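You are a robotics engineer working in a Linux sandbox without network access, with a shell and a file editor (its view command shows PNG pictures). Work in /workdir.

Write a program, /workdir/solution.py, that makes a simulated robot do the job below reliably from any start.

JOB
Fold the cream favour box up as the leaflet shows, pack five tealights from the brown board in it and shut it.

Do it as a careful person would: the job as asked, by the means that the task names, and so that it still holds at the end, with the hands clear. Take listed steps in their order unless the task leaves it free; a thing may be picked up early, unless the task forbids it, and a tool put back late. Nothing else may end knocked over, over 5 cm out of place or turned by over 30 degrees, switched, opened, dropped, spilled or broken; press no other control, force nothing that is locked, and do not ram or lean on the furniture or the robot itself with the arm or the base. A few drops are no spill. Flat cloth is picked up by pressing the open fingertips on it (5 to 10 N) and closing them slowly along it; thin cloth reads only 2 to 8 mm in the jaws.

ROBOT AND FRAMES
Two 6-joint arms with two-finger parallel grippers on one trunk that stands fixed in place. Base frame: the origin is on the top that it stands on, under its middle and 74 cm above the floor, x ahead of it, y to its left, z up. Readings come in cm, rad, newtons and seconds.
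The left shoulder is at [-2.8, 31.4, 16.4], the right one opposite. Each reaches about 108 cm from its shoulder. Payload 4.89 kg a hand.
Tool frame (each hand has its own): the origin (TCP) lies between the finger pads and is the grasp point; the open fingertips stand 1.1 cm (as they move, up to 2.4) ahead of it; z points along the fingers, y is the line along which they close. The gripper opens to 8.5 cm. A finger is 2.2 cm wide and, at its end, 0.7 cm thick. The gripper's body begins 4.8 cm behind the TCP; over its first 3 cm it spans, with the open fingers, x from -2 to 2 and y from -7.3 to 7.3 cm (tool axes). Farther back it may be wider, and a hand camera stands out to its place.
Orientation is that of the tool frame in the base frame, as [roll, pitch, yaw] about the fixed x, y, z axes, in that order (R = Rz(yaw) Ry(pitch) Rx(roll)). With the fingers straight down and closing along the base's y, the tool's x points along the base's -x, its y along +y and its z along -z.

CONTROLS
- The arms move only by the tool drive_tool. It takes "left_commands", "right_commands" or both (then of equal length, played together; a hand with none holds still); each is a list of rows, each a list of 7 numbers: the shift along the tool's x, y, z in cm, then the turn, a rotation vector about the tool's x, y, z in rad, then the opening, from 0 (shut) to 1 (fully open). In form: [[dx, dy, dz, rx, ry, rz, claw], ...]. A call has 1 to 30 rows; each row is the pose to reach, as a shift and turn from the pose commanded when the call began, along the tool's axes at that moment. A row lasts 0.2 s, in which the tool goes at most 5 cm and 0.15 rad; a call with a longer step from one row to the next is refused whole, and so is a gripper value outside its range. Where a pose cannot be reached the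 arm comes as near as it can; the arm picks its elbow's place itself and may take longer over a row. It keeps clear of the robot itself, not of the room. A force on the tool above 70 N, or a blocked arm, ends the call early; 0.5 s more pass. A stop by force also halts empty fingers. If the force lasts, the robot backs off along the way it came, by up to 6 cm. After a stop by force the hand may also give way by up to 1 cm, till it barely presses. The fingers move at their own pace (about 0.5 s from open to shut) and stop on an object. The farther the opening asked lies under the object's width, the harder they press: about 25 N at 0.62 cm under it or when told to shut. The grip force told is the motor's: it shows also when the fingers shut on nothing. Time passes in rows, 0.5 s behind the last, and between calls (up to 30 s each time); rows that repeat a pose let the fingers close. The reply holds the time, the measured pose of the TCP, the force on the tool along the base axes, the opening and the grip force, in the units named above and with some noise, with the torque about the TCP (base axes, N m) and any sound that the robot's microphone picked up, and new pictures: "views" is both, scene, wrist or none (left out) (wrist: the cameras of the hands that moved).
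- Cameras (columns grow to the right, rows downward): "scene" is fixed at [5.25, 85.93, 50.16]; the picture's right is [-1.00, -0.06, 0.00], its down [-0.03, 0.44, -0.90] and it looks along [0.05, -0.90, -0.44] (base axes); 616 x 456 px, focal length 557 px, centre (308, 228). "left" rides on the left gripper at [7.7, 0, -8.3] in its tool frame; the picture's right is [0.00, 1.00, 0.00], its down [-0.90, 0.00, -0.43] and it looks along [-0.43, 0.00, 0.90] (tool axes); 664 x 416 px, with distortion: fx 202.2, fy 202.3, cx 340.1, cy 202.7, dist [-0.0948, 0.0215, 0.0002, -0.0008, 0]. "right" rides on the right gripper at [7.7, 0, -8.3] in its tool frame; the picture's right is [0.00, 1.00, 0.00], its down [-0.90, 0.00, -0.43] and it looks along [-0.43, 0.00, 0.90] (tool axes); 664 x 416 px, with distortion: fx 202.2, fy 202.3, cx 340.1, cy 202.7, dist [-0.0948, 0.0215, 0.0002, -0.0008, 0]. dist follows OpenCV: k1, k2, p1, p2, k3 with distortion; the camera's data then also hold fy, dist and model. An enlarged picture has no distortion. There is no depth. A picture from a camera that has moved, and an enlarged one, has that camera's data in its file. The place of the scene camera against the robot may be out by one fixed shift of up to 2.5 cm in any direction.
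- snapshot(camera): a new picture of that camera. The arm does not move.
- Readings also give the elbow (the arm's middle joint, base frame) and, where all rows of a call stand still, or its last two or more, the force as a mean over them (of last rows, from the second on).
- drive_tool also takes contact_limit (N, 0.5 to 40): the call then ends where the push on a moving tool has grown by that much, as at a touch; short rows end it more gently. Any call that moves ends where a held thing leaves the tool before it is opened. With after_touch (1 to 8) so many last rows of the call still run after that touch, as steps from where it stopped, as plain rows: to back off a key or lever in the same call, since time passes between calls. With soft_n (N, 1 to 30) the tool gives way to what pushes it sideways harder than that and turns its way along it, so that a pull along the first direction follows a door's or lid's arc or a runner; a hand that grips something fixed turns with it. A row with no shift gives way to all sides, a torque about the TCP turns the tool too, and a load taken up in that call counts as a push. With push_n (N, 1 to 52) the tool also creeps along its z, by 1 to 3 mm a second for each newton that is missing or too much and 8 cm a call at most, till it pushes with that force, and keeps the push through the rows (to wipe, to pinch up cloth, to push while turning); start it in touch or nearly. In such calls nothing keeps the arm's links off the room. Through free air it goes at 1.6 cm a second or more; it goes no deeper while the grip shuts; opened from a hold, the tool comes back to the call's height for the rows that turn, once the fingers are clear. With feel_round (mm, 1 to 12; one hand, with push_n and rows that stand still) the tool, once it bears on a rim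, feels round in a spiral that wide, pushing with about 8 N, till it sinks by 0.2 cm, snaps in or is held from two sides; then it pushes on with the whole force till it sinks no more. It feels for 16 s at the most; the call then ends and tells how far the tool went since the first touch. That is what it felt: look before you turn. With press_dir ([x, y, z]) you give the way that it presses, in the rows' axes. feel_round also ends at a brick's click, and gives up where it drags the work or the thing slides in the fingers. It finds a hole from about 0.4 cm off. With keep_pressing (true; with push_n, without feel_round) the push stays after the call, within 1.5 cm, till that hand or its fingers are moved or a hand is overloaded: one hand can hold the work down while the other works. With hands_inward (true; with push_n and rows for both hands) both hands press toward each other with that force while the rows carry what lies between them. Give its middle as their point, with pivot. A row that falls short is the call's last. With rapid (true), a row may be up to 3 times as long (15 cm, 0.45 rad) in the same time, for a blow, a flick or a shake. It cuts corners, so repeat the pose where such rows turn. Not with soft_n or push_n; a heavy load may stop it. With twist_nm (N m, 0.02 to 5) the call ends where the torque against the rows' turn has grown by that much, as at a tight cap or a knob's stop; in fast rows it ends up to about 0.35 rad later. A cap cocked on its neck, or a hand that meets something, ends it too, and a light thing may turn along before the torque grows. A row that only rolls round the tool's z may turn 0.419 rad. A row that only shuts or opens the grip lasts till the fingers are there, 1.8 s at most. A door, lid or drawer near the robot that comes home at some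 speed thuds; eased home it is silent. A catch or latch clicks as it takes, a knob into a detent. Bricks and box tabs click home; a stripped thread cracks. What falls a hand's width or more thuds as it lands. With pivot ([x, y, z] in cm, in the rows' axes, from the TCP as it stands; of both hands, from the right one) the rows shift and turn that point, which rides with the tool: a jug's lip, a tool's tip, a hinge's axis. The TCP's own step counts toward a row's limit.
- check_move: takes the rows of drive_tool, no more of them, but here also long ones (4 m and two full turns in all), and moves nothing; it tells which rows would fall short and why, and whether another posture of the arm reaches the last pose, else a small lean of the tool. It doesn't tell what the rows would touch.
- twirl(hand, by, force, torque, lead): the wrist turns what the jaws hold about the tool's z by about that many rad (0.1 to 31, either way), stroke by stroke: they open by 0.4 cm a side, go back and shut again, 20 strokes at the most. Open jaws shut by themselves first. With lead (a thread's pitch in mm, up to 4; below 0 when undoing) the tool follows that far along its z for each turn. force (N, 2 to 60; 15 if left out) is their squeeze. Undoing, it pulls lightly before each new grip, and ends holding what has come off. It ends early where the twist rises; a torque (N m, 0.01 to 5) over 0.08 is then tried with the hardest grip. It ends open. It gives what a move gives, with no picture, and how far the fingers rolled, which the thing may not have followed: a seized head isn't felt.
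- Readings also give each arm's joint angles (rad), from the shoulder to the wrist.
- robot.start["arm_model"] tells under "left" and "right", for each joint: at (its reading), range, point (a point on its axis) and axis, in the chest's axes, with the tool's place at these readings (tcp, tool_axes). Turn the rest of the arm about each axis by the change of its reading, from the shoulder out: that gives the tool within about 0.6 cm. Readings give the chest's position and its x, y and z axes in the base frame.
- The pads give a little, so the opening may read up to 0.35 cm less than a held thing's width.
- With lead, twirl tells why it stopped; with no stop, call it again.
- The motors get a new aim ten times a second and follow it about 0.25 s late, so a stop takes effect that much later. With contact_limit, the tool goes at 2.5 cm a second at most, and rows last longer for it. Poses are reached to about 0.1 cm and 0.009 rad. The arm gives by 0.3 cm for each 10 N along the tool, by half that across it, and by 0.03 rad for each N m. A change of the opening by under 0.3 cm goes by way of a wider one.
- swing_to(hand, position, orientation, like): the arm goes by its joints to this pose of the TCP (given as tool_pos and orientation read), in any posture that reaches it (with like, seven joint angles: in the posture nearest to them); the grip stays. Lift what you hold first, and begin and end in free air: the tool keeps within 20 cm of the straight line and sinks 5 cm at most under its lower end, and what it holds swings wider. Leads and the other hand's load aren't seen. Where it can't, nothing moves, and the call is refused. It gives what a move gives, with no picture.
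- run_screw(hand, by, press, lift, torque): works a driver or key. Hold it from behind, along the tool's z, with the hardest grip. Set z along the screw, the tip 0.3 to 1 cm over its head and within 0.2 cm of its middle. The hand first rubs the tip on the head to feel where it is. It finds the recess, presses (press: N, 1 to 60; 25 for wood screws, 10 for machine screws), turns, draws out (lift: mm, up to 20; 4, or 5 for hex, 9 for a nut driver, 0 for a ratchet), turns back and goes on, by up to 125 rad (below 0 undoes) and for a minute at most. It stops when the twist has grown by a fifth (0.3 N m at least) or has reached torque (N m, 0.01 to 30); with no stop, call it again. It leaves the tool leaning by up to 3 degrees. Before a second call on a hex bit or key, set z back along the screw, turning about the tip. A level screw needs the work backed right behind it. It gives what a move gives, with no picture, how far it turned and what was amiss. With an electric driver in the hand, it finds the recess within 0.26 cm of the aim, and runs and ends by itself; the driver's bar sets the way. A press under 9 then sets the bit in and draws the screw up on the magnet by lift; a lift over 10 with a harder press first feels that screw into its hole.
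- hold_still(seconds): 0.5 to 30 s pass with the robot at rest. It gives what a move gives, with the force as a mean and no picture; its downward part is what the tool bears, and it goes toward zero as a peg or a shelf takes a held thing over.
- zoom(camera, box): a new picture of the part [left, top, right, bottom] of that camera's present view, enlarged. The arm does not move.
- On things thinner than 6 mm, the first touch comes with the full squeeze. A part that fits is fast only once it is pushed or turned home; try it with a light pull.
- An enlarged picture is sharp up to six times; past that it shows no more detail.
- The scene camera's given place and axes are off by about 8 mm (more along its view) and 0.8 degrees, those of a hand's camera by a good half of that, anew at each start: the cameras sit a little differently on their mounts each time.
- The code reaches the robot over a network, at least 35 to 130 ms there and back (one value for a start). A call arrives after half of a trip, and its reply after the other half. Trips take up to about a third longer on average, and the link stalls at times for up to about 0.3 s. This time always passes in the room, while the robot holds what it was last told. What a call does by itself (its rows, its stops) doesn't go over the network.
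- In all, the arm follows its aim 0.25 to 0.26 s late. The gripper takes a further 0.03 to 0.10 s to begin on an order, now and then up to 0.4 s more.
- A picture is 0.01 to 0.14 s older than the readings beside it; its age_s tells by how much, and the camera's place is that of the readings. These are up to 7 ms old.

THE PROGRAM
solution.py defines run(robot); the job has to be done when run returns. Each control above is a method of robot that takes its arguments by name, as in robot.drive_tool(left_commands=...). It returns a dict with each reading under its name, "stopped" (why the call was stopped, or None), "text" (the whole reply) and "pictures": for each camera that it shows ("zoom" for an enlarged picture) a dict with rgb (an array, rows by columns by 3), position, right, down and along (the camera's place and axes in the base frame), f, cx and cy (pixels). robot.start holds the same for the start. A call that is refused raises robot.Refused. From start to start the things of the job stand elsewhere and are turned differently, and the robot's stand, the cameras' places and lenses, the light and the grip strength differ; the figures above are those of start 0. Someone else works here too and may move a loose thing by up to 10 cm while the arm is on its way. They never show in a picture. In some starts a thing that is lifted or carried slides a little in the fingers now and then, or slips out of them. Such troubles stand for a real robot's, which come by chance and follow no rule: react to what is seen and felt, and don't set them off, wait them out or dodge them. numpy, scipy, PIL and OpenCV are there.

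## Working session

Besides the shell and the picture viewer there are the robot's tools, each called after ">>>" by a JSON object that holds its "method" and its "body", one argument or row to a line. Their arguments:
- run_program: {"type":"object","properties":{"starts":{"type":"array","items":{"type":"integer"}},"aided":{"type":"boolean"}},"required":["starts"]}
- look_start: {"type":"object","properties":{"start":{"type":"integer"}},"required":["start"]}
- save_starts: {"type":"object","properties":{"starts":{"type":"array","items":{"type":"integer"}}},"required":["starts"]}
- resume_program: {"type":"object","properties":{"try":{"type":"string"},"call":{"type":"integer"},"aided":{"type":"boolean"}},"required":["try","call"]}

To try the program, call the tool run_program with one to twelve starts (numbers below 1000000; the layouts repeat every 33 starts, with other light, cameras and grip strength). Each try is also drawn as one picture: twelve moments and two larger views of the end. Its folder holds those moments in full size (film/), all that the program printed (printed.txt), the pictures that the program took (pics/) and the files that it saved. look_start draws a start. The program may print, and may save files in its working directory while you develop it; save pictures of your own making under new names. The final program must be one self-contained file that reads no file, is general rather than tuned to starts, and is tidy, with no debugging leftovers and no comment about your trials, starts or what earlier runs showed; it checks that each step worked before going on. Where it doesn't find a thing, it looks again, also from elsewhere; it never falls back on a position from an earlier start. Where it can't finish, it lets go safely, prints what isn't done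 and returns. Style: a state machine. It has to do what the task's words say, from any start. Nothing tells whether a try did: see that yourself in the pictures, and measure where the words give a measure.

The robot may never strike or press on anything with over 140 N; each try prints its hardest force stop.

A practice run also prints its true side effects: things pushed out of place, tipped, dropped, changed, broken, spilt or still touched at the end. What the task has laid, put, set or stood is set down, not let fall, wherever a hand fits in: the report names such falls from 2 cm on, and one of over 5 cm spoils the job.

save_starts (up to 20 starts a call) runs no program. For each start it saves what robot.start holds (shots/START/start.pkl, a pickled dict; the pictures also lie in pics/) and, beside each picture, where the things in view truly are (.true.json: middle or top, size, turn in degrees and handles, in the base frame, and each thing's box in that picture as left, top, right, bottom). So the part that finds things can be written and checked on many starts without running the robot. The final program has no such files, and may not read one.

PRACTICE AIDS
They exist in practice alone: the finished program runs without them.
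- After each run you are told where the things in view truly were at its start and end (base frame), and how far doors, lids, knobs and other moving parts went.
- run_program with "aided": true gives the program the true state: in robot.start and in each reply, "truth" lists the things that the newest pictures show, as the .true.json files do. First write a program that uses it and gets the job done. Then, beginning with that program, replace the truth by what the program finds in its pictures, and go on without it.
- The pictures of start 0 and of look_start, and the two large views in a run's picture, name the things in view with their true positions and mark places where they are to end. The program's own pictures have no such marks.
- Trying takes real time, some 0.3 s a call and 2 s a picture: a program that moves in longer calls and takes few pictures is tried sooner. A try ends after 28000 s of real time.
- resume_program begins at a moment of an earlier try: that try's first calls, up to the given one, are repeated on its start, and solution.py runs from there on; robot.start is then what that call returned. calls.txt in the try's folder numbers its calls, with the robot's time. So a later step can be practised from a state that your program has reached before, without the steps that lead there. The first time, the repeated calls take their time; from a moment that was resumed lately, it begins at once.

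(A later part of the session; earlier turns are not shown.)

```bash
cd /workdir && cat src/e_fold.py src/f_pack.py src/z_dev.py
```

```text
# ---------------------------------------------------------------- folding

def rolled_over(pose):
    return pose._replace(R=pose.R * [-1, -1, 1])


class Folder:
    """Carries out the folds."""

    def __init__(self, rig, eyes):
        self.rig, self.room, self.eyes = rig, rig.room, eyes
        self.fold = self.stance = self.worker = self.holder = None

    def box_grips(self, heading):
        """Ways to take hold of the box, as poses from above down to the hold: a pinch on a raised
        side, or two fingertips pressed on the flat base."""
        state = self.room.state
        sides = standing_sides(state)
        for lean in (0, -15, 15):
            for name in sides:
                out = PANELS[name].out
                R = rot(X, lean) @ rot(Y, out[0] * (90 - state[name]) * .7) @ frame(-Z, X)
                grip = tip_at(folded(name, 11.3 * out + CARD / 2 * Z, state), R, 0.)
                ready = grip._replace(w=3.)
                yield lean, [shifted(ready, 7 * Z), shifted(ready, 3 * Z), ready, grip]
            if not sides:
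                across = unit(np.cross(Z, heading + .01 * X))
                R = rot(across, lean) @ frame(-Z, across)
                yield lean, [tip_at((z + 1.1 * abs(sind(lean))) * Z, R, 5.) for z in (HOVER, 1.5, .5, -.3)]

    def shift_plan(self, goal):
        """The best (clearance, arm, poses) for taking the box to a place."""
        start, options = self.room.box, []
        places = np.linspace(start, goal, int(abs((goal - start) / [1, 1, 3]).max()) + 2)
        for lean, grip in self.box_grips(to_local(start, goal[None] * [1, 1, 0])[0]):
            for poses in (grip, [rolled_over(pose) for pose in grip]):
                path = ([pose_at(start, pose) for pose in poses] + [pose_at(place, poses[-1]) for place in places]
                        + [pose_at(goal, pose) for pose in poses[::-1]])
                options += [(min(3, self.rig.path_gap(arm, path)) - .01 * abs(lean), arm, path) for arm in self.rig.arms]
        return max(options, key=lambda option: option[0])

    def shift_box(self, goal):
        """Move the box to a place, or part of the way if no hand can follow it so far."""
        rig = self.rig
        for share in (1, .65, .35):
            value, arm, path = self.shift_plan(self.room.box + share * (goal - self.room.box))
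            DEV.log(' shift', arm.name, share, round(value, 1), self.room.box, '->', goal)  #DEV
            if value > .3:
                break
        else:
            return
        rig.make_way(arm, path)
        rig.travel(arm, path[0])
        self.eyes.confirm_box([arm], .6)
        if rig.play({arm: path[1:3]}, contact_limit=12):
            raise Trouble('something is under the hand')
        rig.play({arm: path[3:4]}, .4, wait=3)
        rig.play({arm: path[4:-3]})
        rig.play({arm: path[-3:-2]}, wait=3)
        rig.play({arm: path[-2:]})
        self.eyes.view_box(arm)

    def make_room(self, make_tasks):
        """Plan one of some tasks, moving the box if there is no room for any: (task, stance, working arm)."""
        rig, room = self.rig, self.room
        for attempt in range(6):
            tasks, values = make_tasks(room.state), []
            for task in tasks:
                value, _, stance, side = task.plan(room, rig.rng, False)
                DEV.log(' plan', task.name, round(value, 1), side, stance)  #DEV
                if value > 1.3 - .25 * attempt:
                    return task, stance, rig.arms[side > 0]
                values.append(value)
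            for i in np.argsort(values)[::-1]:
                value, place, _, _ = tasks[i].plan(room, rig.rng, True)
                DEV.log(' plan moved', tasks[i].name, round(value, 1), place)  #DEV
                if value > max(max(values) + .3, 1.4 - .25 * attempt):
                    self.shift_box(place)
                    break
        raise Trouble('there is no room to work')

    def take_stance(self, make_folds):
        """Press the card down and bring the working hand over the start of a fold."""
        rig, room = self.rig, self.room
        fold, stance, _ = self.fold, self.stance, self.worker = self.make_room(make_folds)
        holder = self.holder = rig.other(self.worker)
        down = [pose_at(room.box, fold.hold(stance, height)) for height in (HOVER, 3, -.7)]
        rig.make_way(holder, down)
        rig.travel(holder, down[0])
        self.eyes.confirm_box([holder], .3 if fold.on_wall else .8)
        rig.play({holder: down[1:2]})
        touched = rig.play({holder: down[2:]}, wait=1, contact_limit=4) or holder.force[2] > 4
        if not touched or holder.pose.p[2] > down[2].p[2] + 1.5:
            raise Trouble('the card is not at the expected height')
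        DEV.log(' touch', holder.pose.p[2] - down[2].p[2] - .7, holder.force)  #DEV
        holder.holding = True
        for _ in range(2):
            sink = np.clip(((30 if fold.on_wall else 35) - holder.force[2]) / STIFFNESS, -.3, .8)
            rig.play({holder: [shifted(holder.aim, -sink * Z)]}, .4, wait=1)
        rig.travel(self.worker, self.poses([hovering(fold.marks[0])])[0])
        self.eyes.confirm_box(rig.arms, 1.2)

    def poses(self, marks, offset=0.):
        return [pose_at(self.room.box, self.fold.work(self.stance, mark._replace(point=mark.point + offset)))
                for mark in marks]

    def follow(self, marks, offset=0., **options):
        """Take the working finger through marks. Returns the force on it in the box's axes."""
        self.rig.play({self.worker: self.poses(marks, offset)}, **options)
        return self.worker.force @ rot_z(self.room.box[2])

    def let_go(self):
        holder = self.holder
        steps = [.7 * Z, 1.4 * Z, HOVER * Z]
        if self.fold.on_wall:
            steps = to_world(self.room.box * Z, np.array([[0, 0, .7], [0, 0, 1.1], [0, -3, 1.3], [0, -4.5, 5]]))
        holder.holding = False
        self.rig.play({holder: [shifted(holder.aim, step) for step in steps]})

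    def press_edge(self, mark, offset, force):
        """Press the finger against a panel's edge. Returns the offset from the marks that gives this force."""
        out = self.fold.out
        for _ in range(4):
            push = self.follow([mark], offset, step=.6, wait=1) @ out
            DEV.say(self, 'preload')  #DEV
            offset = offset + out * (push - force) / STIFFNESS
            if push > 4:
                return offset
        raise Trouble('the edge is not where it was seen')

    def lift_edge(self, edge, first_top):
        """Raise a flat panel's edge: press against it, carry it up by friction, and grip lower."""
        low = edge(0, overlap=.1, push=-.9)
        felt = self.follow([shifted_mark(low, 1.5 * Z), shifted_mark(low, .4 * Z), low], wait=1)
        offset = self.press_edge(edge(0, overlap=.1, push=.45), np.clip(felt[2] - 3, -4, 10) / STIFFNESS * Z, 16)
        angles = [a for a in (0, 0, 3, 7, 12, 17, 22, 28, 34, 41, 48) if a <= first_top]
        self.follow([edge(a, overlap=.1, push=.45) for a in angles], offset, wait=1)
        DEV.say(self, 'stroke 1')  #DEV
        overlap = .55 + .11 * edge.panel.length
        self.follow([edge(a, overlap=.1, push=-.8) for a in (first_top - 5, 22)] + [edge(12, 0, overlap, -1)], offset)
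        offset = self.press_edge(edge(12, 0, overlap, .3), offset, 10)
        self.follow([edge(a, 0, overlap, .3) for a in (12, 17, 23, 29, 36, 43, 50)], offset)
        DEV.say(self, 'stroke 2')  #DEV

    def catch_edge(self, edge, angle, wall=0.):
        """Set the finger under the edge of a panel that already stands up."""
        self.follow([shifted_mark(edge(angle, wall, push=-1.2), 2 * Z), edge(angle, wall, push=-1.2), edge(angle, wall)])

    def fold_flap(self, names):
        self.take_stance(lambda state: [flap_fold(name, state) for name in names])
        name = self.fold.name
        top, rest = BENDS[name]
        edge, now = Edge(name, self.room.state), self.room.state.get(name, 0)
        if now < 20:
            self.lift_edge(edge, 34)
        else:
            self.catch_edge(edge, min(now - 5, 75))
        self.follow([edge(a) for a in np.linspace(np.clip(now, 55, 80), top, 14)], wait=1)
        self.rig.call('hold_still', seconds=9)
        DEV.say(self, 'over')  #DEV
        away = edge(rest - 15, push=-1)
        self.follow([edge(a) for a in np.linspace(top, rest, 7)] + [away, hovering(away)])
        self.room.state = {**edge.bent(min(top, 155), 0), name: rest}
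        self.let_go()

    def pinch_fold(self, make_folds):
        self.take_stance(make_folds)
        fold = self.fold
        self.follow([shifted_mark(fold.mark(fold.now, 2.5), 3 * Z), fold.mark(fold.now, 2.5)])
        self.follow([fold.mark(fold.now)], wait=3)
        DEV.say(self, 'gripped')  #DEV
        self.follow([fold.mark(angle) for angle in np.linspace(fold.now, fold.top, 20)], wait=1)
        self.rig.call('hold_still', seconds=8)
        DEV.say(self, 'ear over' if 'ear' in fold.name else 'lifted back')  #DEV
        self.follow([fold.mark(angle) for angle in np.linspace(fold.top, fold.rest, 9)])
        loose = fold.mark(fold.rest, 2.5)
        self.follow([loose], wait=2)
        self.follow([shifted_mark(loose, -3 * loose.normal[:, 2]), shifted_mark(hovering(loose), -3 * loose.normal[:, 2])])
        self.room.state = fold.bent(fold.rest)
        self.let_go()

    def turn_ear(self, names):
        self.pinch_fold(lambda state: [EarFold(name, state) for name in names])

    def raise_back(self):
        self.pinch_fold(lambda state: [BackFold(wing, state) for wing in LID_FLAPS[:2]])

    def fold_front(self):
        self.take_stance(lambda state: [front_fold(state)])
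        state = self.room.state
        if state.get('front wall', 0) < 30:
            self.raise_front(state)
            self.roll_over(state, 42, 22, 18)
        else:
            self.roll_over(state, *(state[name] for name in FRONT))
        self.tuck_tabs(state)
        self.room.state = {**state, **dict.fromkeys(FRONT + SIDES + EARS[:2], 90)}
        self.let_go()

    def raise_front(self, state):
        edge, (wall, bend) = Edge('inner wall', state), front_angles(state)
        if wall + bend < 15:
            self.lift_edge(edge, 48)
        else:
            self.catch_edge(edge, bend - 5, wall)
        self.follow([edge(a, wall) for a in (56, 63, 70)] + [edge(70, a) for a in np.linspace(wall, 86, 11)], wait=15)
        DEV.say(self, 'up')  #DEV
        self.follow([edge(*angles) for angles in ((58, 80), (48, 70), (38, 58), (28, 45), (20, 33), (12, 25))])
        behind = hovering(crease_mark(state, 20, 10, 5))
        self.follow([behind._replace(roll=roll, width=0.) for roll in range(0, 91, 15)])

    def roll_over(self, state, wall, top, inner):
        """Push the front wall upright and bend its top square; bent less, it would keep the tabs out of
        their slots. The fingers stay shut meanwhile, as a single one would curl. Then, while the inner
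        finger keeps the wall up, the outer one comes down behind it."""
        behind = crease_mark(state, 20, 10, 5)
        rising = np.linspace([wall - 10, top, inner], [91, max(top, 35), max(inner, 28)], 7)
        self.follow([hovering(behind), behind] + [crease_mark(state, *angles) for angles in rising]
                    + [crease_mark(state, 92, angle, 28) for angle in (55, 75)], wait=1)
        DEV.say(self, 'crease')  #DEV
        for wait in (1, 8):
            self.follow([pinch_mark(state, -5.95, 6.05, 0.)], step=.4, wait=2)
            DEV.say(self, 'relax')  #DEV
            self.follow([pinch_mark(state, -5.9, 4.5, 0.)], step=.4, wait=wait)
            DEV.say(self, 'flat')  #DEV
        self.follow([pinch_mark(state, y, z, 0.) for y, z in (
            (-5.85, 5.1), (-5.7, 5.5), (-5.3, 5.75), (-4.8, 6.1), (-4.2, 6.45))])
        DEV.say(self, 'slid')  #DEV
        self.follow([pinch_mark(state, -4.2, 6.45, width) for width in np.linspace(.9, 6.5, 7)]
                    + [pinch_mark(state, -4.2, 6.7, 6.5, 21)])
        DEV.say(self, 'open')  #DEV
        self.follow([pinch_mark(state, *mark) for mark in (
            (-3.9, 6.7, 6.1, 21), (-3.6, 6.7, 5.7, 21), (-3.1, 6.65, 5.1, 22), (-2.65, 6.5, 4.55, 22))], wait=2)
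        DEV.say(self, 'upright')  #DEV
        self.follow([pinch_mark(state, -2.6, *mark) for mark in ((5.8, 4.4, 16), (5.1, 4.26, 8), (4.4, 4.22, 0))])
        DEV.say(self, 'catch')  #DEV

    def tuck_tabs(self, state):
        """Pinch the two walls together low down, where the fingers have most leverage, then press the tabs home."""
        def pinch(*points):
            self.follow([pinch_mark(state, y, z, y + 6.86) for y, z in points], wait=1)

        self.rig.sounds = ''
        pinch((-2.6, 4.3), (-2.85, 3.4), (-3.25, 2.5), (-3.7, 1.8))
        for attempt in range(3):
            for _ in range(3):
                pinch((-4.2, 1.35))
                DEV.say(self, 'low')  #DEV
                pinch((-4.7, 1.3), (-5.3, 1.45), (-5.9, 1.6))
                self.follow([pinch_mark(state, -6.38, 1.7, 0.)], wait=3)
                DEV.say(self, 'shut')  #DEV
                if self.worker.pose.w < 1.15:
                    break
            else:
                raise Trouble('the inner wall does not come down')
            self.follow([pinch_mark(state, -6.05, z, .65) for z in (1.6, 1.3, 1 - .2 * attempt)], wait=2)
            DEV.say(self, 'down')  #DEV
            self.follow([pinch_mark(state, -5, 1.2, 2.7)], wait=2)
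            DEV.say(self, 'loose')  #DEV
            self.follow([pinch_mark(state, -5, 7.5, 2.7)])
            if 'click' in self.rig.sounds:
                break
            self.follow([pinch_mark(state, -6.2, 7.5, 0.)], wait=2)
            self.follow([pinch_mark(state, -6.2, z, 0.) for z in (6.2, 5.7, 5.3, 5, 4.6 - .2 * attempt)], wait=2)
            DEV.say(self, 'home')  #DEV
            self.follow([pinch_mark(state, -6.2, z, 0.) for z in (6, 7.5)])
            if 'click' in self.rig.sounds:
                break
            self.follow([pinch_mark(state, -4.2, 7.5, 4.)], wait=2)
            self.follow([pinch_mark(state, -4.2, z, 3.4) for z in (4, 2)])
        else:
            raise Trouble('the tabs did not click home')
        self.follow([hovering(pinch_mark(state, -5, 7.5, 0.))])

    def shut_lid(self):
        """The back wall comes up first, so that the wings pass over the ears. The other hand then bends
        the flap in past the front wall; its spring against that wall is what keeps the lid shut."""
        self.take_stance(lambda state: [lid_fold(state)])
        state, rig, helper = self.room.state, self.rig, self.holder
        edge, start = Edge('lid', state), (state.get('lid', 0), state.get('back wall', 0), 3.5)

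        def guide(*points):
            return [pose_at(self.room.box, self.fold.guide(self.stance, point)) for point in points]

        self.follow([edge(*start, -2), edge(*start)])
        upright = max(start[0], 12), 92, 1.9
        self.follow([edge(*mark) for mark in np.linspace(start, upright, 6)[1:]]
                    + [lid_mark(state, angle) for angle in np.linspace(upright[0], 44, 7)[1:]], step=1.2)
        rig.call('hold_still', seconds=9)
        DEV.say(self, 'lid 44')  #DEV
        helper.holding = False
        rig.play({helper: [shifted(helper.aim, rise * Z) for rise in (.6, 1, 1.4)]}, wait=1)
        rig.play({helper: guide(vec(0, -9.5, 6.5), vec(0, -9.5, 11.5))})
        DEV.say(self, 'lid free')  #DEV
        rig.play({self.worker: self.poses([lid_mark(state, angle) for angle in (48, 52, 56)])}, contact_limit=12)
        DEV.say(self, 'lid 56')  #DEV
        rig.play({helper: guide(*(flap_point(56, angle) for angle in np.linspace(min(state['flap'] - 10, 90), 108, 6)))}, wait=1)
        DEV.say(self, 'lid bent')  #DEV
        for angle, distance in ((62, 3), (68, 2.8), (74, 2.1)):
            rig.play({self.worker: self.poses([lid_mark(state, angle)]), helper: guide(flap_point(angle, 110, distance))}, contact_limit=12)
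            DEV.say(self, f'lid guided {angle}')  #DEV
        rig.play({helper: guide(vec(0, -7.5, 7), vec(0, -11, 10))})
        DEV.say(self, 'lid alone')  #DEV
        for angle in (82, 88, 91):
            rig.play({self.worker: self.poses([lid_mark(state, angle)])}, contact_limit=12)
            DEV.say(self, f'lid {angle}')  #DEV
        DEV.lid(self, lid_mark(state, 90))  #DEV
        self.follow([hovering(lid_mark(state, 90))])

# ---------------------------------------------------------------- packing
# A tealight is lowered where there is room and slid to its place: (the way the fingers close, path).

SPOTS = [(0, [(5.2, 0)]), (90, [(0, 1.5), (1.5, 3.6), (2.7, 3.6)]), (90, [(-2.6, .5), (-2.8, 3.6), (-2, 3.6)]),
         (0, [(-5.8, .1), (-5.2, .1)]), (90, [(0, -2.5)])]
GRIP_DEPTH, CARRY_HEIGHT = 1.2, 7.2


def light_grip(foot, yaw, lean, width=0.):
    """The pose that holds a tealight standing at foot."""
    R = rot_z(yaw) @ frame(vec(sind(lean), 0, -cosd(lean)), Y)
    return tip_at(foot + (LIGHT_HEIGHT - GRIP_DEPTH) * Z, R, 2 * LIGHT_RADIUS)._replace(w=width)


class Placing(Task):
    """One tealight's way into the box. Its stance: which tealight, the hand's roll as it takes it,
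    its lean, and which way round it stands in the box."""

    def __init__(self, room, spot):
        self.name, (self.yaw, self.path) = 'tealight', spot
        self.feet = room.lights - LIGHT_HEIGHT / 2 * Z
        self.bounds = np.array([(0, len(self.feet) - .001), (-180, 180), (-20, 20), (0, 1.999)]).T
        self.start = self.swept = box_points(room.state)

    def take(self, stance, height=0., width=6.5):
        return light_grip(self.feet[stance[..., 0].astype(int)] + height * Z, stance[..., 1], stance[..., 2], width)

    def put(self, stance, point, height=CARD, width=0.):
        return light_grip(vec(*point, height), self.yaw + 180 * stance[..., 3].astype(int), stance[..., 2], width)

    def clearance(self, room, side, places, stances, floor):
        def arm(pose):
            q, usable = inverse(side, pose)
            spheres = forward(side, q, pose.w + 0 * q[:, 0])[1]
            return q, spheres, np.where(usable, room.arm_gap(spheres), -20)

        taking, spheres, gap = arm(self.take(stances))
        gap = np.minimum(gap, arm_gap(spheres, forward(-side, np.array([1.5, -.12, .7, .58, 1.57, 0]))[1]))
        neighbours = np.array([np.r_[np.delete(room.lights, i, 0), [-50 * Z]] for i in range(len(self.feet))])
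        hand, radii = spheres[:, HAND:], RADII[HAND:]
        gap = least(gap, 2.5, arm(self.take(stances, 14))[2], gaps(to_local(places, hand), radii, raised(self.start), 0) + 1.5,
                    gaps(hand, radii, neighbours[stances[:, 0].astype(int)], 2.1) + 2)
        for point, height in ((self.path[-1], CARD), (self.path[0], CARD), (self.path[0], CARRY_HEIGHT)):
            putting, _, free = arm(pose_at(places, self.put(stances, point, height, 5.)))
            gap = np.minimum(gap, free)
        return gap - .03 * abs(stances[:, 2]) - .03 * abs(taking - putting)[:, 5]


class Packer:
    """Carries tealights into the box."""

    def __init__(self, folder):
        self.folder, self.rig, self.room, self.eyes = folder, folder.rig, folder.room, folder.eyes

    def carry(self, arm, goal):
        """Straight and level if that way is free."""
        start, turn = arm.aim, turn_between(arm.aim.R, goal.R)
        line = [Pose(start.p + (goal.p - start.p) * t, start.R @ Rotation.from_rotvec(turn * t).as_matrix(), 0.)
                for t in np.linspace(0, 1, 16)]
        spheres = self.rig.spheres_at(arm, line)[0]
        if min(self.rig.path_gap(arm, line), arm_gap(spheres, self.rig.other(arm).spheres()).min()) > 1:
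            self.rig.play({arm: [goal]}, 3.)
        else:
            DEV.log(' carry by route')  #DEV
            self.rig.travel(arm, goal)

    def pack_one(self, spot):
        rig, room = self.rig, self.room
        task, stance, arm = self.folder.make_room(lambda state: [Placing(room, spot)])
        index = int(stance[0])

        def put(*arguments):
            return pose_at(room.box, task.put(stance, *arguments))

        rig.make_way(arm, [task.take(stance), task.take(stance, 14), put(task.path[0]), put(task.path[0], 14)])
        rig.travel(arm, task.take(stance, 12))
        task.feet[index] = self.eyes.find_light(arm, index) - LIGHT_HEIGHT / 2 * Z
        rig.play({arm: [task.take(stance, 2.5)]})
        if rig.play({arm: [task.take(stance)]}, contact_limit=6):
            raise Trouble('a finger met something')
        rig.play({arm: [task.take(stance, width=0.)]}, wait=3)
        rig.lost_hold = False
        rig.play({arm: [task.take(stance, 1, 0.), task.take(stance, CARRY_HEIGHT - task.feet[index, 2], 0.)]}, 2.5)
        DEV.log(' lifted', arm.pose.w, arm.force, rig.lost_hold)  #DEV
        self.carry(arm, put(task.path[0], CARRY_HEIGHT))
        DEV.log(' carried', arm.pose.w, arm.force, rig.lost_hold)  #DEV
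        touched = rig.play({arm: [put(task.path[0], CARD - .1)]}, contact_limit=4)
        DEV.log(' down', touched, arm.pose.p[2] - put(task.path[0]).p[2], arm.pose.w, arm.force)  #DEV
        floor = CARD + arm.pose.p[2] - put(task.path[0]).p[2] + .05
        rig.play({arm: [put(point, floor + .12) for point in task.path] + [put(task.path[-1], floor)]}, 1., wait=1)
        DEV.log(' slid', arm.pose.w, arm.force)  #DEV
        width = 2 * LIGHT_RADIUS + .6
        rig.play({arm: [put(task.path[-1], floor, width)]}, wait=3)
        DEV.log(' open', arm.pose.w, arm.force)  #DEV
        rig.play({arm: [put(task.path[-1], floor + rise, width) for rise in (1.2, 3, 10)]})
        room.lights = np.delete(room.lights, index, 0)


import pickle, time, os
np.set_printoptions(precision=2, suppress=True, linewidth=200)
class Dev:
    def __init__(s): s.f=open('log.txt','a'); s.n=0; s.truth={}; s.seen={}; s.tl=[]; s.t=0; s.k=0; s.last={}; s.text=''; s.t0=time.time(); s.rig=None
    def log(s,*a): print(*a,file=s.f,flush=True)
    def clock(s): return f'[{s.n}] t={s.t} cpu={time.process_time():.0f} real={time.time()-s.t0:.0f}'
    def extra(s,r):
        keys=('head pan','stops so far','time','left_','right_','chest','left joints','right joints','stopped in row')
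        return ' | '.join(l for l in r['text'].split('\n') if not l.startswith(keys))[:200]
    def called(s,name,r):
        s.n+=1; s.t=r.get('time',s.t); s.text=r['text']
        if name=='drive_tool' and not r['stopped'] and s.extra(r): s.log('   note:',s.extra(r))
        if r.get('pictures'):
            T=r.get('truth') or []
            s.seen={t['name'].replace('cream favour ','').replace('box ','').replace('lid wing','wing').replace('lid flap','flap').replace('tuck flap','flap'):t for t in T}; s.truth.update(s.seen)
            s.tl=[t for t in T if t['name']=='tealight']
    def ang(s): return {k:t['now'] for k,t in s.seen.items() if 'now' in t}
    def place(s,n): t=s.truth[n]; return np.array([*t['centre'][:2],t['yaw']],float)
    def err(s,place):
        if 'box' not in s.seen: return ''
        e=place-s.place('box'); e[2]=(e[2]+180)%360-180; return f'e={e}'+' BADPOSE'*int(norm(e*[1,1,.25])>.45)
    def changes(s):
        a=s.ang(); c={k:v for k,v in a.items() if abs(v-s.last.get(k,0))>1.5}; s.last.update(c); return ' '.join(f'{k}={v}' for k,v in c.items())
    def keep(s,tag,views,rig,**more):
        s.k+=1; room=rig.room; pickle.dump(dict(tag=tag,pictures={v.arm.name:v.picture for v in views},truth=s.truth,seen=list(s.seen),tl=s.tl,q=[a.q for a in rig.arms],poses=[tuple(a.pose) for a in rig.arms],
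            cams={a.name:(a.camera_error,a.white) for a in rig.arms},state=dict(room.state),box=room.box,worked=room.worked,board=room.board,leaflet=room.leaflet,**more),open(f'v{s.k:03d}.pkl','wb'))
    def viewed(s,eyes,views,place,state):
        s.keep('view',views,eyes.rig,fit=(place,state),before=eyes.seen_state); tr=s.ang()
        got=' '.join(f'{k}={state.get(k,0):.0f}'+(f'/{tr[k]:.0f}'+'!!'*int(abs(tr[k]-state.get(k,0))>8) if k in tr else '') for k in PANELS if k in eyes.room.worked or abs(state.get(k,0)-eyes.seen_state.get(k,0))>5 or abs(state.get(k,0)-tr.get(k,state.get(k,0)))>8)
        s.changes(); s.log(s.clock(),f'v{s.k}',views[0].arm.name,place,s.err(place),f'q={eyes.model.quality(views,place,state):.2f}',got)
    def confirmed(s,eyes,views,place):
        s.keep('confirm',views,eyes.rig); s.log(f'  confirm v{s.k} d={place-eyes.room.box} q={eyes.model.quality(views,place,eyes.room.state):.2f}',s.err(place))
    def lit(s,expected,lights):
        c=[np.array(t['centre']) for t in s.tl]; l=lights[norm(lights-expected).argmin()] if len(lights) else expected*np.nan
        s.log('  light d',l-expected,'e',min((l-x for x in c),key=norm) if c else '')
    def say(s,f,tag):
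        a=f.worker; force=a.force@rot_z(f.room.box[2]); n=s.n; ex=s.extra(dict(text=s.text)); ch=''
        if s.verbose(tag): s.keep(tag,[f.eyes.view(a)],f.rig); ch=s.changes()
        s.log(f'  [{n}]',tag,'f',np.round([force@f.fold.out,force@f.fold.across,force[2]],1),'w',a.pose.w,'z',round(a.pose.p[2]+tip_length(a.pose.w)*a.pose.R[2,2],2),'hf',f.holder.force[2],ch,ex)
    def verbose(s,tag): return tag in ('up','crease','flat','trap','catch','shut','loose','lid 44','lid bent','lid alone','lid 91')
DEV=Dev()
```

```bash
cd /workdir && cat tools/dry.py tools/ed.py tools/f.sh tools/pl.py; cat src/x3.py src/y_truth.py src/x1.py; ls; ls tries 2>/dev/null | tail -20
```

```text
"""Kinematic dry run of the whole sequence with perfect perception: dry.py starts..."""
import sys,os,pickle,time,json
os.environ['OMP_NUM_THREADS']='1'
sys.path.insert(0,'/workdir/tools'); os.chdir('/workdir')
LAY=pickle.load(open('tmp/layouts.pkl','rb'))
src=open(os.environ.get('SOL','solution.py')).read().replace("open('log.txt','a')","open('/workdir/tmp/dry%d.txt','w')"%os.getpid()); exec(src)
class Fake:
    class Refused(Exception): pass
    def __init__(s,n):
        s.start=pickle.load(open(f'shots/{n}/start.pkl','rb')); s.r={k:v for k,v in s.start.items() if k!='pictures'}; s.r['text']='heard: click'; s.t=0; s.worst=9; s.bad=0
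        s.P={h:Arm(h,s.start).pose for h in('left','right')}
    def drive_tool(s,views=None,contact_limit=None,**k):
        stop=None; Sp={}
        for h,side in(('left',-1),('right',1)):
            rows=k.get(h+'_commands'); p0=s.P[h]
            if not rows: continue
            prev=p0; ps=[]
            for r in rows:
                P=Pose(p0.p+p0.R@r[:3],p0.R@Rotation.from_rotvec(r[3:6]).as_matrix(),r[6]*8.5)
                assert norm(P.p-prev.p)<=5.001 and norm(turn_between(P.R,prev.R))<=.1501 and 0<=r[6]<=1,(r,len(rows)); prev=P; ps.append(P)
            if contact_limit==4 and s.folder.holder is not None and h==s.folder.holder.name and s.mode=='fold': P=shifted(P,.65*Z); stop='as much as was asked'
            q,ok=inverse(side,Pose(*map(np.array,zip(*ps))))
            q0=inverse(side,p0)[0]; jump=abs(np.diff(np.r_[[q0],q],axis=0)).max(); other='left' if side==1 else 'right'
            S=forward(side,q,np.array([x.w for x in ps]))[1]; g=arm_gap(S,forward(-side,inverse(-side,s.P[other])[0],0.)[1]).min(); rg=s.folder.room.arm_gap(S).min()
            if not ok.all() or jump>.5 or g<.3 or (rg<0 and s.t>8): s.bad+=1; DEV.log('!!!',h,'ok',ok.all(),'jump',round(jump,2),'gap',round(g,1),'room',round(rg,1),'qmin',q.min(0),'qmax',q.max(0))
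            s.P[h]=P; s.t+=.2*len(rows); q=inverse(side,P)[0]
            s.r.update({h+'_tool_pos':P.p,h+'_orientation':Rotation.from_matrix(P.R).as_euler('xyz'),h+'_gripper_width':P.w if s.mode!='pack' or P.w>0 else 4.1,h+'_joint angles':np.insert(q,2,0),h+'_ft_force':[0,0,35 if P.p[2]<9 else 0]})
        s.t+=.6; return {**s.r,'stopped':stop,'time':s.t}
    def hold_still(s,seconds): s.t+=seconds; return {**s.r,'stopped':None,'time':s.t}
    def snapshot(s,camera): return {**s.r,'stopped':None,'time':s.t,'pictures':{}}
class DryEyes(Eyes):
    def view_box(s,fav=None):
        room=s.room; s.go_look(to_world(room.box,np.array([[0,3.,0]]))[0],room.box[2]+np.array([0,180,20,-20,160,200]),(24,29,34),fav)
    def confirm_box(s,*a): pass
    def find_light(s,arm,i): return s.room.lights[i]
DEV.say=DEV.tuck=DEV.lid=lambda *a:0
follow=Folder.follow
def f2(self,*a,**k): follow(self,*a,**k); return self.fold.out*15+3*Z
Folder.follow=f2
sb=Folder.shift_box
def sb2(self,goal):
    v=self.eyes.view_box; self.eyes.view_box=lambda a:(setattr(self.room,'box',goal),v(a)); self.moves+=1
    try: sb(self,goal)
    finally: self.eyes.view_box=v
Folder.shift_box=sb2
mr=Folder.make_room
for n in map(int,sys.argv[1:]):
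    l=LAY[n%33]; fk=Fake(n); room=Room(); rig=Rig(fk,room); eyes=DryEyes(rig); F=fk.folder=Folder(rig,eyes); P=Packer(F); F.moves=0; fk.mode='fold'; t=time.time(); out=[]
    DEV.log('#### start',n)
    try:
        for a in rig.arms:
            if abs(a.pose.p[1])>66:
                foot=FOOT*[1,a.side,1]; d=(a.pose.p-foot)*[1,1,0]; rig.play({a:[shifted(a.aim,-d*(1-34/norm(d)))]})
        rig.play({a:[Pose(np.r_[a.aim.p[:2],44],a.aim.R,0.)] for a in rig.arms})
        room.table=(-35,25) if l['lf'][0][0]<0 else (-4,60)
        room.box,room.board,room.leaflet=(np.array([*l[k][0][:2],l[k][1]],float) for k in('box','board','lf')); room.lights=np.array([[*p[:2],1.9] for p in l['tl']])
        steps=[(F.fold_flap,SIDES)]*2+[(getattr(F,os.environ.get('EAR','turn_ear')),EARS)]*4+[(F.fold_front,)]+[(F.fold_flap,LID_FLAPS)]*3+[(P.pack_one,k) for k in SPOTS]+[(F.raise_back,),(F.shut_lid,)]
        eyes.view_box()
        for f,*a in steps:
            if a and type(a[0])==list: a=[[k for k in a[0] if room.state.get(k,0)<60]]
            DEV.log('==',f.__name__,*a); fk.mode='pack' if f==P.pack_one else 'fold'; m=F.moves; f(*a); eyes.view_box(F.worker); out.append(str(F.moves-m))
    except Trouble as e: out.append(f'TROUBLE {f.__name__} {a} {e}')
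    print(n,''.join(out),'bad',fk.bad,'sim',round(fk.t),'cpu',round(time.time()-t),flush=True)
print('log','/workdir/tmp/dry%d.txt'%os.getpid())
def sub(p,a,b,n=1):
    p='/workdir/'+p; s=open(p).read(); assert a in s,(p,a); open(p,'w').write(s.replace(a,b) if n==0 else s.replace(a,b,n))
def cut(p,a,b,new):
    p='/workdir/'+p; s=open(p).read(); i=s.index(a); j=s.index(b,i) if b else len(s); open(p,'w').write(s[:i]+new+s[j:])
#!/bin/bash
grep -v "stop: .*by as much" | sed -e 's/  */ /g' -e 's/left/L/g; s/right/R/g; s/front/F/g; s/back/B/g; s/ wall//g; s/\[ /[/g' | cut -c1-${1:-140}
"""helpers for perception work"""
import sys,pickle,glob,os,re,time
os.environ['OMP_NUM_THREADS']='1'
sys.path.insert(0,'/workdir/tools')
from mont import mont
exec(open('/workdir/src/a_geom.py').read())
np.set_printoptions(precision=2,suppress=True,linewidth=200)
LAY=pickle.load(open('/workdir/tmp/layouts.pkl','rb'))
def layout(n):
    l=LAY[n%33]; return [np.array([*l[k][0][:2],l[k][1]],float) for k in('box','board','lf')]
def load(f): return pickle.load(open(f,'rb'))
def tplace(v,n='box'): t=v['truth'][n]; return np.array([*t['centre'][:2],t['yaw']],float)
def tstate(v): return {k:t['now'] for k,t in v['truth'].items() if 'now' in t}
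exec(open('/workdir/src/c_see.py').read())
class FA:
    def __init__(s,name): s.name=name; s.side=1 if name=='right' else -1; s.white=None; s.camera_error=np.zeros(6); s.pose=Pose(0,0,0.)
def mkviews(v,arms):
    S=[forward(sd,np.array(q),p[2])[1] for sd,q,p in zip((-1,1),v['q'],v['poses'])]; out=[]
    for k,p in v['pictures'].items():
        if k=='scene': continue
        i=int(k=='right'); arms[k].pose=Pose(*v['poses'][i])
        out.append(View(p,arms[k],np.r_[S[i][:HAND],S[1-i],MAST],np.r_[RADII[:HAND],RADII,MAST_RADII]*.7))
    return out
def draw(M,view,place,state,scale=2.5,box=(150,0,530,260)):
    im=cv2.resize((view.picture['rgb']*(.6+.4*view.layers['seen'][...,None])).astype('u1'),None,fx=scale,fy=scale,interpolation=cv2.INTER_CUBIC)
    owner,hinge,local,at,across,st=M.edges(view,place,state,2)
    for a,s,h in zip(at,st.max(1),hinge): cv2.circle(im,tuple(int(x) for x in ((a+.5)*scale-.5)*4),6 if h==0 else 4,(0,200,0) if s>.5 else (255,0,0),-1,cv2.LINE_AA,2)
    return im[int(box[1]*scale):int(box[3]*scale),int(box[0]*scale):int(box[2]*scale)]
def calarms(d):
    arms={k:FA(k) for k in('left','right')}
    for k,a in arms.items(): a.camera_error,a.white=load('/workdir/tmp/camcal.pkl')[d][k]
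    return arms
def run(robot):
    rig=Rig(robot,Room()); eyes=Eyes(rig); room=rig.room; rng=np.random.default_rng(int(abs(robot.start['pictures']['scene']['position'][0])*1000))
    DEV.log(os.uname(),os.cpu_count(),DEV.clock()); t=time.time(); np.linalg.svd(np.random.rand(600,600)); DEV.log('svd',time.time()-t)
    rig.play({a:[Pose(np.r_[a.aim.p[:2],44],a.aim.R,0.)] for a in rig.arms})
    view=eyes.view
    def v2(arm): w=view(arm); DEV.keep('cal',[w],rig); return w
    eyes.view=v2
    views=eyes.survey(22); DEV.log(DEV.clock(),room.table,room.lights.round(1).tolist())
    for n,k in (('box','box'),('board','brown board'),('leaflet','leaflet')):
        if k in DEV.truth: DEV.log(n,getattr(room,n)-DEV.place(k))
    eyes.calibrate(views); DEV.log(DEV.clock(),DEV.err(room.box)); eyes.view=view
    for a in rig.arms: eyes.confirm_room(eyes.view_box(a))
    out=[]; side=1 if room.box[1]>0 else -1
    def axes(n,lean):
        a=rng.uniform(0,2*np.pi,n); t=np.tan(np.radians(lean*rng.random(n)**.7))
        return frame(-vec(t*np.cos(a),t*np.sin(a),1),rot_z(rng.uniform(-180,180,n))@Y)
    for k in range(4):
        holder=rig.arms[k%2]; worker=rig.other(holder)
        for _ in range(200):
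            H=Pose(vec(rng.uniform(10,30),side*rng.uniform(-8,20),13),axes(1,38)[0],0.)
            if rig.path_gap(holder,[H])>2.5: break
        try:
            rig.park(worker,rig.spheres_at(holder,[H])[0]); rig.travel(holder,H); holder.holding=True
            S=holder.spheres(); n=20000
            def gap(P):
                q,ok=inverse(worker.side,P); W=forward(worker.side,q,P.w)[1]; return np.where(ok&(room.arm_gap(W)>1),arm_gap(W,S),np.nan),W
            P=Pose(H.p+rng.uniform([-22,-25,-8],[22,25,10],(n,3)),axes(n,60),rng.choice([0,0,2.5,6.],n)); g,W=gap(P); keep=(g>-3)&(g<-1.5)
            P=Pose(*(x[keep] for x in P)); g=g[keep]; W=W[keep]
            grad=unit(np.stack([gap(shifted(P,e*.3))[0]-g for e in np.eye(3)],-1)); A=shifted(P,grad*10); ga=gap(A)[0]; count={}
            order=[i for i in range(len(g)) if ga[i]>6]
            for i in order:
                if norm(A.p[i]-H.p)>20 and worker.pose.p[2]>35:
                    try: rig.travel(worker,Pose(A.p[i]+vec(0,0,12),A.R[i],0.))
                    except Trouble: pass
            done=0
            for i in order:
                D=norm(W[i][:,None]-S[None])-RADII[:,None]-RADII; a,b=np.unravel_index(D.argmin(),D.shape); key=tuple(sorted(np.searchsorted([8,17,29,33,36,41,43],[a,b],'right')))
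                if count.get(key,0)>=5 or done>=32: continue
                path=[A.p[i]+(P.p[i]-A.p[i])*t for t in np.linspace(0,1,30)]; aim=worker.aim
                rows=[[*map(float,aim.R.T@(p-aim.p)),*map(float,turn_between(aim.R,P.R[i])),float(P.w[i]/8.5)] for p in path]
                t=robot.check_move(**{worker.name+'_commands':rows})['text']; m=re.search(r'\(row (\d+): ([^;]*);',t); done+=1
                if not m or int(m[1])>1: count[key]=count.get(key,0)+1
                out.append(dict(side=worker.side,path=np.array(path),R=P.R[i],w=P.w[i],wnow=worker.pose.w,qh=holder.q,row=int(m[1]) if m else None,why=m[2] if m else t[:200],text=t[:600]))
            DEV.log(DEV.clock(),k,len(order),count)
        except Trouble as e: DEV.log('TROUBLE',e)
        holder.holding=False
        pickle.dump(out,open('cal.pkl','wb'))
LAYOUTS=np.array([[14.0, 17.5, -170.0, 9.6, -24.2, -87.0, 40.6, -1.9, -105.0], [18.1, 16.4, 149.0, 16.6, -21.3, 82.0, 47.1, 3.3, -95.0], [16.7, 24.6, 165.0, 10.7, -19.5, 87.0, 43.8, 15.7, -104.0], [11.7, 27.3, -168.0, 18.3, -21.1, -26.0, 46.7, 14.0, -90.0], [8.2, 21.5, -172.0, 12.4, -22.2, 168.0, 43.1, 7.0, -104.0], [18.2, 28.0, 15.0, 19.7, -13.2, -154.0, 47.9, 0.7, -86.0], [8.2, 20.1, -144.0, 20.4, -20.7, -105.0, 43.5, 14.6, -88.0], [11.5, 26.2, -160.0, 20.1, -12.4, 87.0, 48.8, 12.1, -85.0], [9.5, 24.8, -178.0, 16.7, -19.7, 1.0, 41.9, 22.4, -86.0], [6.8, 22.3, 156.0, 11.8, -22.0, -176.0, 41.9, 6.5, -79.0], [8.7, 18.5, 156.0, 14.0, -20.1, -100.0, 42.3, 15.3, -97.0], [13.4, 22.5, 3.0, 15.9, -22.6, -110.0, 47.9, 2.0, -90.0], [9.2, 20.9, 158.0, 21.4, -24.2, -75.0, 42.7, 15.6, -99.0], [10.6, 17.2, 156.0, 16.3, -21.3, -93.0, 45.1, 1.5, -85.0], [17.9, -19.0, -3.0, 15.1, 20.6, 79.0, -18.0, -12.0, 90.0], [9.0, 24.0, 156.0, 14.8, -17.7, -9.0, 46.3, 10.9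, -75.0], [9.1, -20.8, 6.0, 14.0, 22.0, 88.0, -18.0, -12.0, 90.0], [20.5, 19.9, 19.0, 20.2, -13.4, 25.0, 47.2, 11.7, -88.0], [12.3, 22.2, -142.0, 24.1, -18.4, -1.0, 48.3, 4.6, -100.0], [14.2, -20.1, 18.0, 11.2, 20.2, 82.0, -18.0, -12.0, 90.0], [16.8, -26.0, -17.0, 18.3, 20.0, -82.0, -18.0, -12.0, 90.0], [6.4, -24.0, -33.0, 9.2, 23.7, -69.0, -18.0, -12.0, 90.0], [5.4, 20.5, -155.0, 12.5, -18.9, -76.0, 39.2, 14.3, -90.0], [17.6, 26.2, 159.0, 17.4, -20.1, 61.0, 47.4, 3.9, -93.0], [14.9, 22.2, -179.0, 15.0, -17.2, -84.0, 43.4, -2.6, -96.0], [18.0, 27.5, -8.0, 11.3, -16.9, 88.0, 48.3, -0.5, -93.0], [14.2, 23.2, -170.0, 11.6, -15.5, 87.0, 45.1, 9.7, -85.0], [8.3, 22.3, 160.0, 20.4, -18.5, -96.0, 42.4, 20.6, -96.0], [3.8, 21.4, 143.0, 8.8, -23.7, -82.0, 37.1, 18.4, -85.0], [16.7, -26.5, 169.0, 7.6, 24.9, 87.0, -18.0, -12.0, 90.0], [9.4, 27.0, -7.0, 15.1, -25.0, -103.0, 37.7, 10.3, -97.0], [11.7, 22.5, 171.0, 11.3, -18.3, -90.0, 40.0, -3.4, -98.0], [8.5, 21.2, 155.0, 20.8, -16.9, -11.0, 49.4, 9.2, -94.0]]).reshape(-1,3,3)
class TruthEyes(Eyes):
    def shoot(s,tag,arms,**more):
        pics={}; seen={}; tl=[]
        for a in arms:
            r=s.rig.call('snapshot',camera=getattr(a,'name',a)); pics.update(r['pictures']); seen.update(DEV.seen); tl+=[t for t in DEV.tl if t['centre'] not in [u['centre'] for u in tl]]
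        DEV.seen=seen; DEV.tl=tl; DEV.keep(tag,dict(pictures=pics),s.rig,state=dict(s.room.state),box=s.room.box,**more)
    def survey(s):
        rig,room=s.rig,s.room
        DEV.called('start',rig.robot.start); DEV.keep('start',rig.robot.start,rig)
        for a in rig.arms:
            if abs(a.pose.p[1])>66:
                foot=FOOT*[1,a.side,1]; d=(a.pose.p-foot)*[1,1,0]; rig.play({a:[shifted(a.aim,-d*(1-34/norm(d)))]})
        rig.play({a:[Pose(np.r_[a.aim.p[:2],44],a.aim.R,0.)] for a in rig.arms})
        for a in sorted(rig.arms,key=lambda a:-a.side*a.pose.p[1]): rig.travel(a,Pose(vec(22,-18*a.side,46),frame(-Z,Y),0.))
        s.shoot('survey',[*rig.arms,'scene'])
        DEV.layout=norm(LAYOUTS[:,0]-DEV.place('box')).argmin(); _,room.board,room.leaflet=LAYOUTS[DEV.layout]
        room.table=(-35,25) if room.leaflet[0]<0 else (-4,60)
        room.lights=np.array([t['centre'] for t in DEV.tl]); room.box=DEV.place('box'); DEV.log('survey',room.box,room.board,room.leaflet,len(room.lights))
    def view_box(s,fav=None):
        room=s.room; a=s.go_look(to_world(room.box,np.array([[0,3.,0]]))[0],room.box[2]+np.array([0,180,20,-20,160,200]),(24,29,34),fav)
        s.shoot('view',[a]); room.box=DEV.place('box'); room.state={**room.state,**DEV.ang()}
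        if 'lid' in DEV.seen and 'back wall' not in DEV.seen:
            w=np.arange(0,91.); l=room.state['lid']; c=to_local(room.box,np.array([DEV.seen['lid']['centre']]))[0]
            room.state['back wall']=w[np.hypot(6.66+5.28*cosd(w)+6.15*cosd(w+l)-c[1],.15+5.28*sind(w)+6.15*sind(w+l)-c[2]).argmin()]; DEV.log('  back wall',room.state['back wall'])
        DEV.log(f'[{DEV.n}] t={DEV.t} view',a.name,room.box,DEV.changes())
    def confirm_box(s,arms,tol):
        s.shoot('confirm',arms)
        if 'box' in DEV.seen:
            p=DEV.place('box'); d=norm((p-s.room.box)*[1,1,.2]); s.room.box=p
            if d>tol: DEV.log('MOVED',p,d); raise Trouble('the box has moved')
    def find_light(s,arm,i):
        s.shoot('light',[arm]); c=np.array([t['centre'] for t in DEV.tl]); c=c[norm(c-s.room.lights[i]).argmin()]
        if norm(c-s.room.lights[i])>.5: DEV.log('LIGHT MOVED',c,s.room.lights[i])
        return c
def say(f,tag):
    a=f.worker; force=a.force@rot_z(f.room.box[2]); n=DEV.n; ex=DEV.extra(dict(text=DEV.text))
    if tag[:3]=='lid': f.eyes.shoot(tag,f.rig.arms)
    elif DEV.verbose(tag): f.rig.call('snapshot',camera=a.name)
    DEV.log(f'  [{n}]',tag,'f',np.round([force@f.fold.out,force@f.fold.across,force[2]],1),'w',a.pose.w,'z',round(a.pose.p[2]+tip_length(a.pose.w)*a.pose.R[2,2],2),'hf',(f.holder.force@rot_z(f.room.box[2]))[1:] if tag[:3]=='lid' else f.holder.force[2],DEV.changes(),ex)
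DEV.say=say; DEV.verbose=lambda tag:tag not in('preload','stroke 1','rest','stroke 2','gripped','ear 50','ear over','over','bent')

def resumed(robot,layout,make_fold,stance,worker,state={}):
    global F
    rig=Rig(robot,Room()); room=rig.room; eyes=TruthEyes(rig); F=Folder(rig,eyes); _,room.board,room.leaflet=LAYOUTS[layout]; room.table=(-35,25) if room.leaflet[0]<0 else (-4,60)
    eyes.shoot('resume',rig.arms); room.box=DEV.place('box'); room.state={**DEV.ang(),**state}
    if make_fold:
        F.fold,F.stance,F.worker=make_fold(room.state),np.array(stance),rig.arms[worker]; F.holder=rig.other(F.worker); F.holder.holding=True
        F.holder.aim=shifted(F.holder.aim._replace(w=0.),-F.holder.force/STIFFNESS*[.5,.5,1])
    return F
def attempt(f,*a):
    for k in range(2):
        try: DEV.log('==',f.__name__,*a); f(*a); F.eyes.view_box(F.worker); return
        except Trouble as e:
            DEV.log('TROUBLE',e)
            for arm in F.rig.arms: arm.holding=False
            F.worker and F.rig.play({F.worker:[F.worker.aim._replace(w=F.worker.aim.w and min(8.5,F.worker.pose.w+1))]},wait=3)
            F.rig.play({arm:[shifted(arm.aim,max(0,14-arm.aim.p[2])*Z)] for arm in F.rig.arms}); F.eyes.view_box()
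    raise SystemExit
def run(robot):
    global F
    rig=Rig(robot,Room()); eyes=TruthEyes(rig); F=Folder(rig,eyes); P=Packer(F); room=rig.room
    eyes.survey(); variant(); eyes.view_box()
    def group(f,names):
        tried=[]
        for k in range(len(names)):
            left=[n for n in names if room.state.get(n,0)<(62 if n in SIDES else 72)]
            left=[n for n in left if n not in tried]
            if left: attempt(f,left); tried.append(F.fold.name)
    group(F.fold_flap,SIDES); group(F.turn_ear,EARS)
    if min(room.state.get(n,0) for n in EARS[:2])<60: return
    for k in range(2):
        if room.state.get('front wall',0)<80: attempt(F.fold_front)
    if room.state['inner wall']+room.state['wall top']<165: return
    group(F.fold_flap,LID_FLAPS)
    for spot in SPOTS: attempt(P.pack_one,spot); DEV.log(to_local(room.box,np.array([t['centre'] for t in DEV.tl])).round(1).tolist())
    attempt(F.raise_back)
    for k in range(2):
        attempt(F.shut_lid); rig.call('hold_still',seconds=20); eyes.view_box()
        if room.state['lid']>75: break
__pycache__
e1.py
e10.py
e2.py
e3.py
e4.py
e5.py
e6.py
e7.py
e8.py
e9.py
kin0.py
lib0.py
lib1.py
mk.sh
ops1.py
ops2.py
pics
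plan1.py
runs
shots
solution.py
src
src_046
start0
tmp
tools
```

```bash
cd /workdir && cat src_046/g_job.py 2>/dev/null | head -80; cat src_046/z_dev.py | head -80; ls src_046
```

```text
import pickle, time
np.set_printoptions(precision=2, suppress=True, linewidth=200)
class Dev:
    def __init__(s): s.f=open('log.txt','a'); s.n=0; s.truth={}; s.seen={}; s.tl=[]; s.t=0; s.k=0; s.last={}
    def log(s,*a): print(*a,file=s.f,flush=True)
    def extra(s,r):
        keys=('head pan','stops so far','time','left_','right_','chest','left joints','right joints','stopped in row')
        return ' | '.join(l for l in r['text'].split('\n') if not l.startswith(keys))[:200]
    def called(s,name,r):
        s.n+=1; s.t=r.get('time',s.t); s.text=r['text']
        if name=='drive_tool' and not r['stopped'] and s.extra(r): s.log('   note:',s.extra(r))
        if r.get('truth') is not None and r.get('pictures'):
            s.seen={t['name'].replace('cream favour ','').replace('box ','').replace('lid wing','wing').replace('lid flap','flap').replace('tuck flap','flap'):t for t in r['truth']}; s.truth.update(s.seen)
            s.tl=[t for t in r['truth'] if t['name']=='tealight']
    def ang(s): return {k:t['now'] for k,t in s.seen.items() if 'now' in t}
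    def place(s,n): t=s.truth[n]; return np.array([*t['centre'][:2],t['yaw']],float)
    def changes(s):
        a=s.ang(); c={k:v for k,v in a.items() if abs(v-s.last.get(k,0))>1.5}; s.last.update(c); return ' '.join(f'{k}={v}' for k,v in c.items())
    def keep(s,tag,reply,rig,**more):
        s.k+=1; pickle.dump(dict(tag=tag,pictures=reply['pictures'],truth=s.truth,seen=list(s.seen),tl=s.tl,q=[a.q for a in rig.arms],poses=[tuple(a.pose) for a in rig.arms],**more),open(f'v{s.k:03d}.pkl','wb'))
DEV=Dev()
a_geom.py
b_rig.py
c_eyes.py
d_plan.py
e_fold.py
f_pack.py
x1.py
x2.py
y_truth.py
z_dev.py
```

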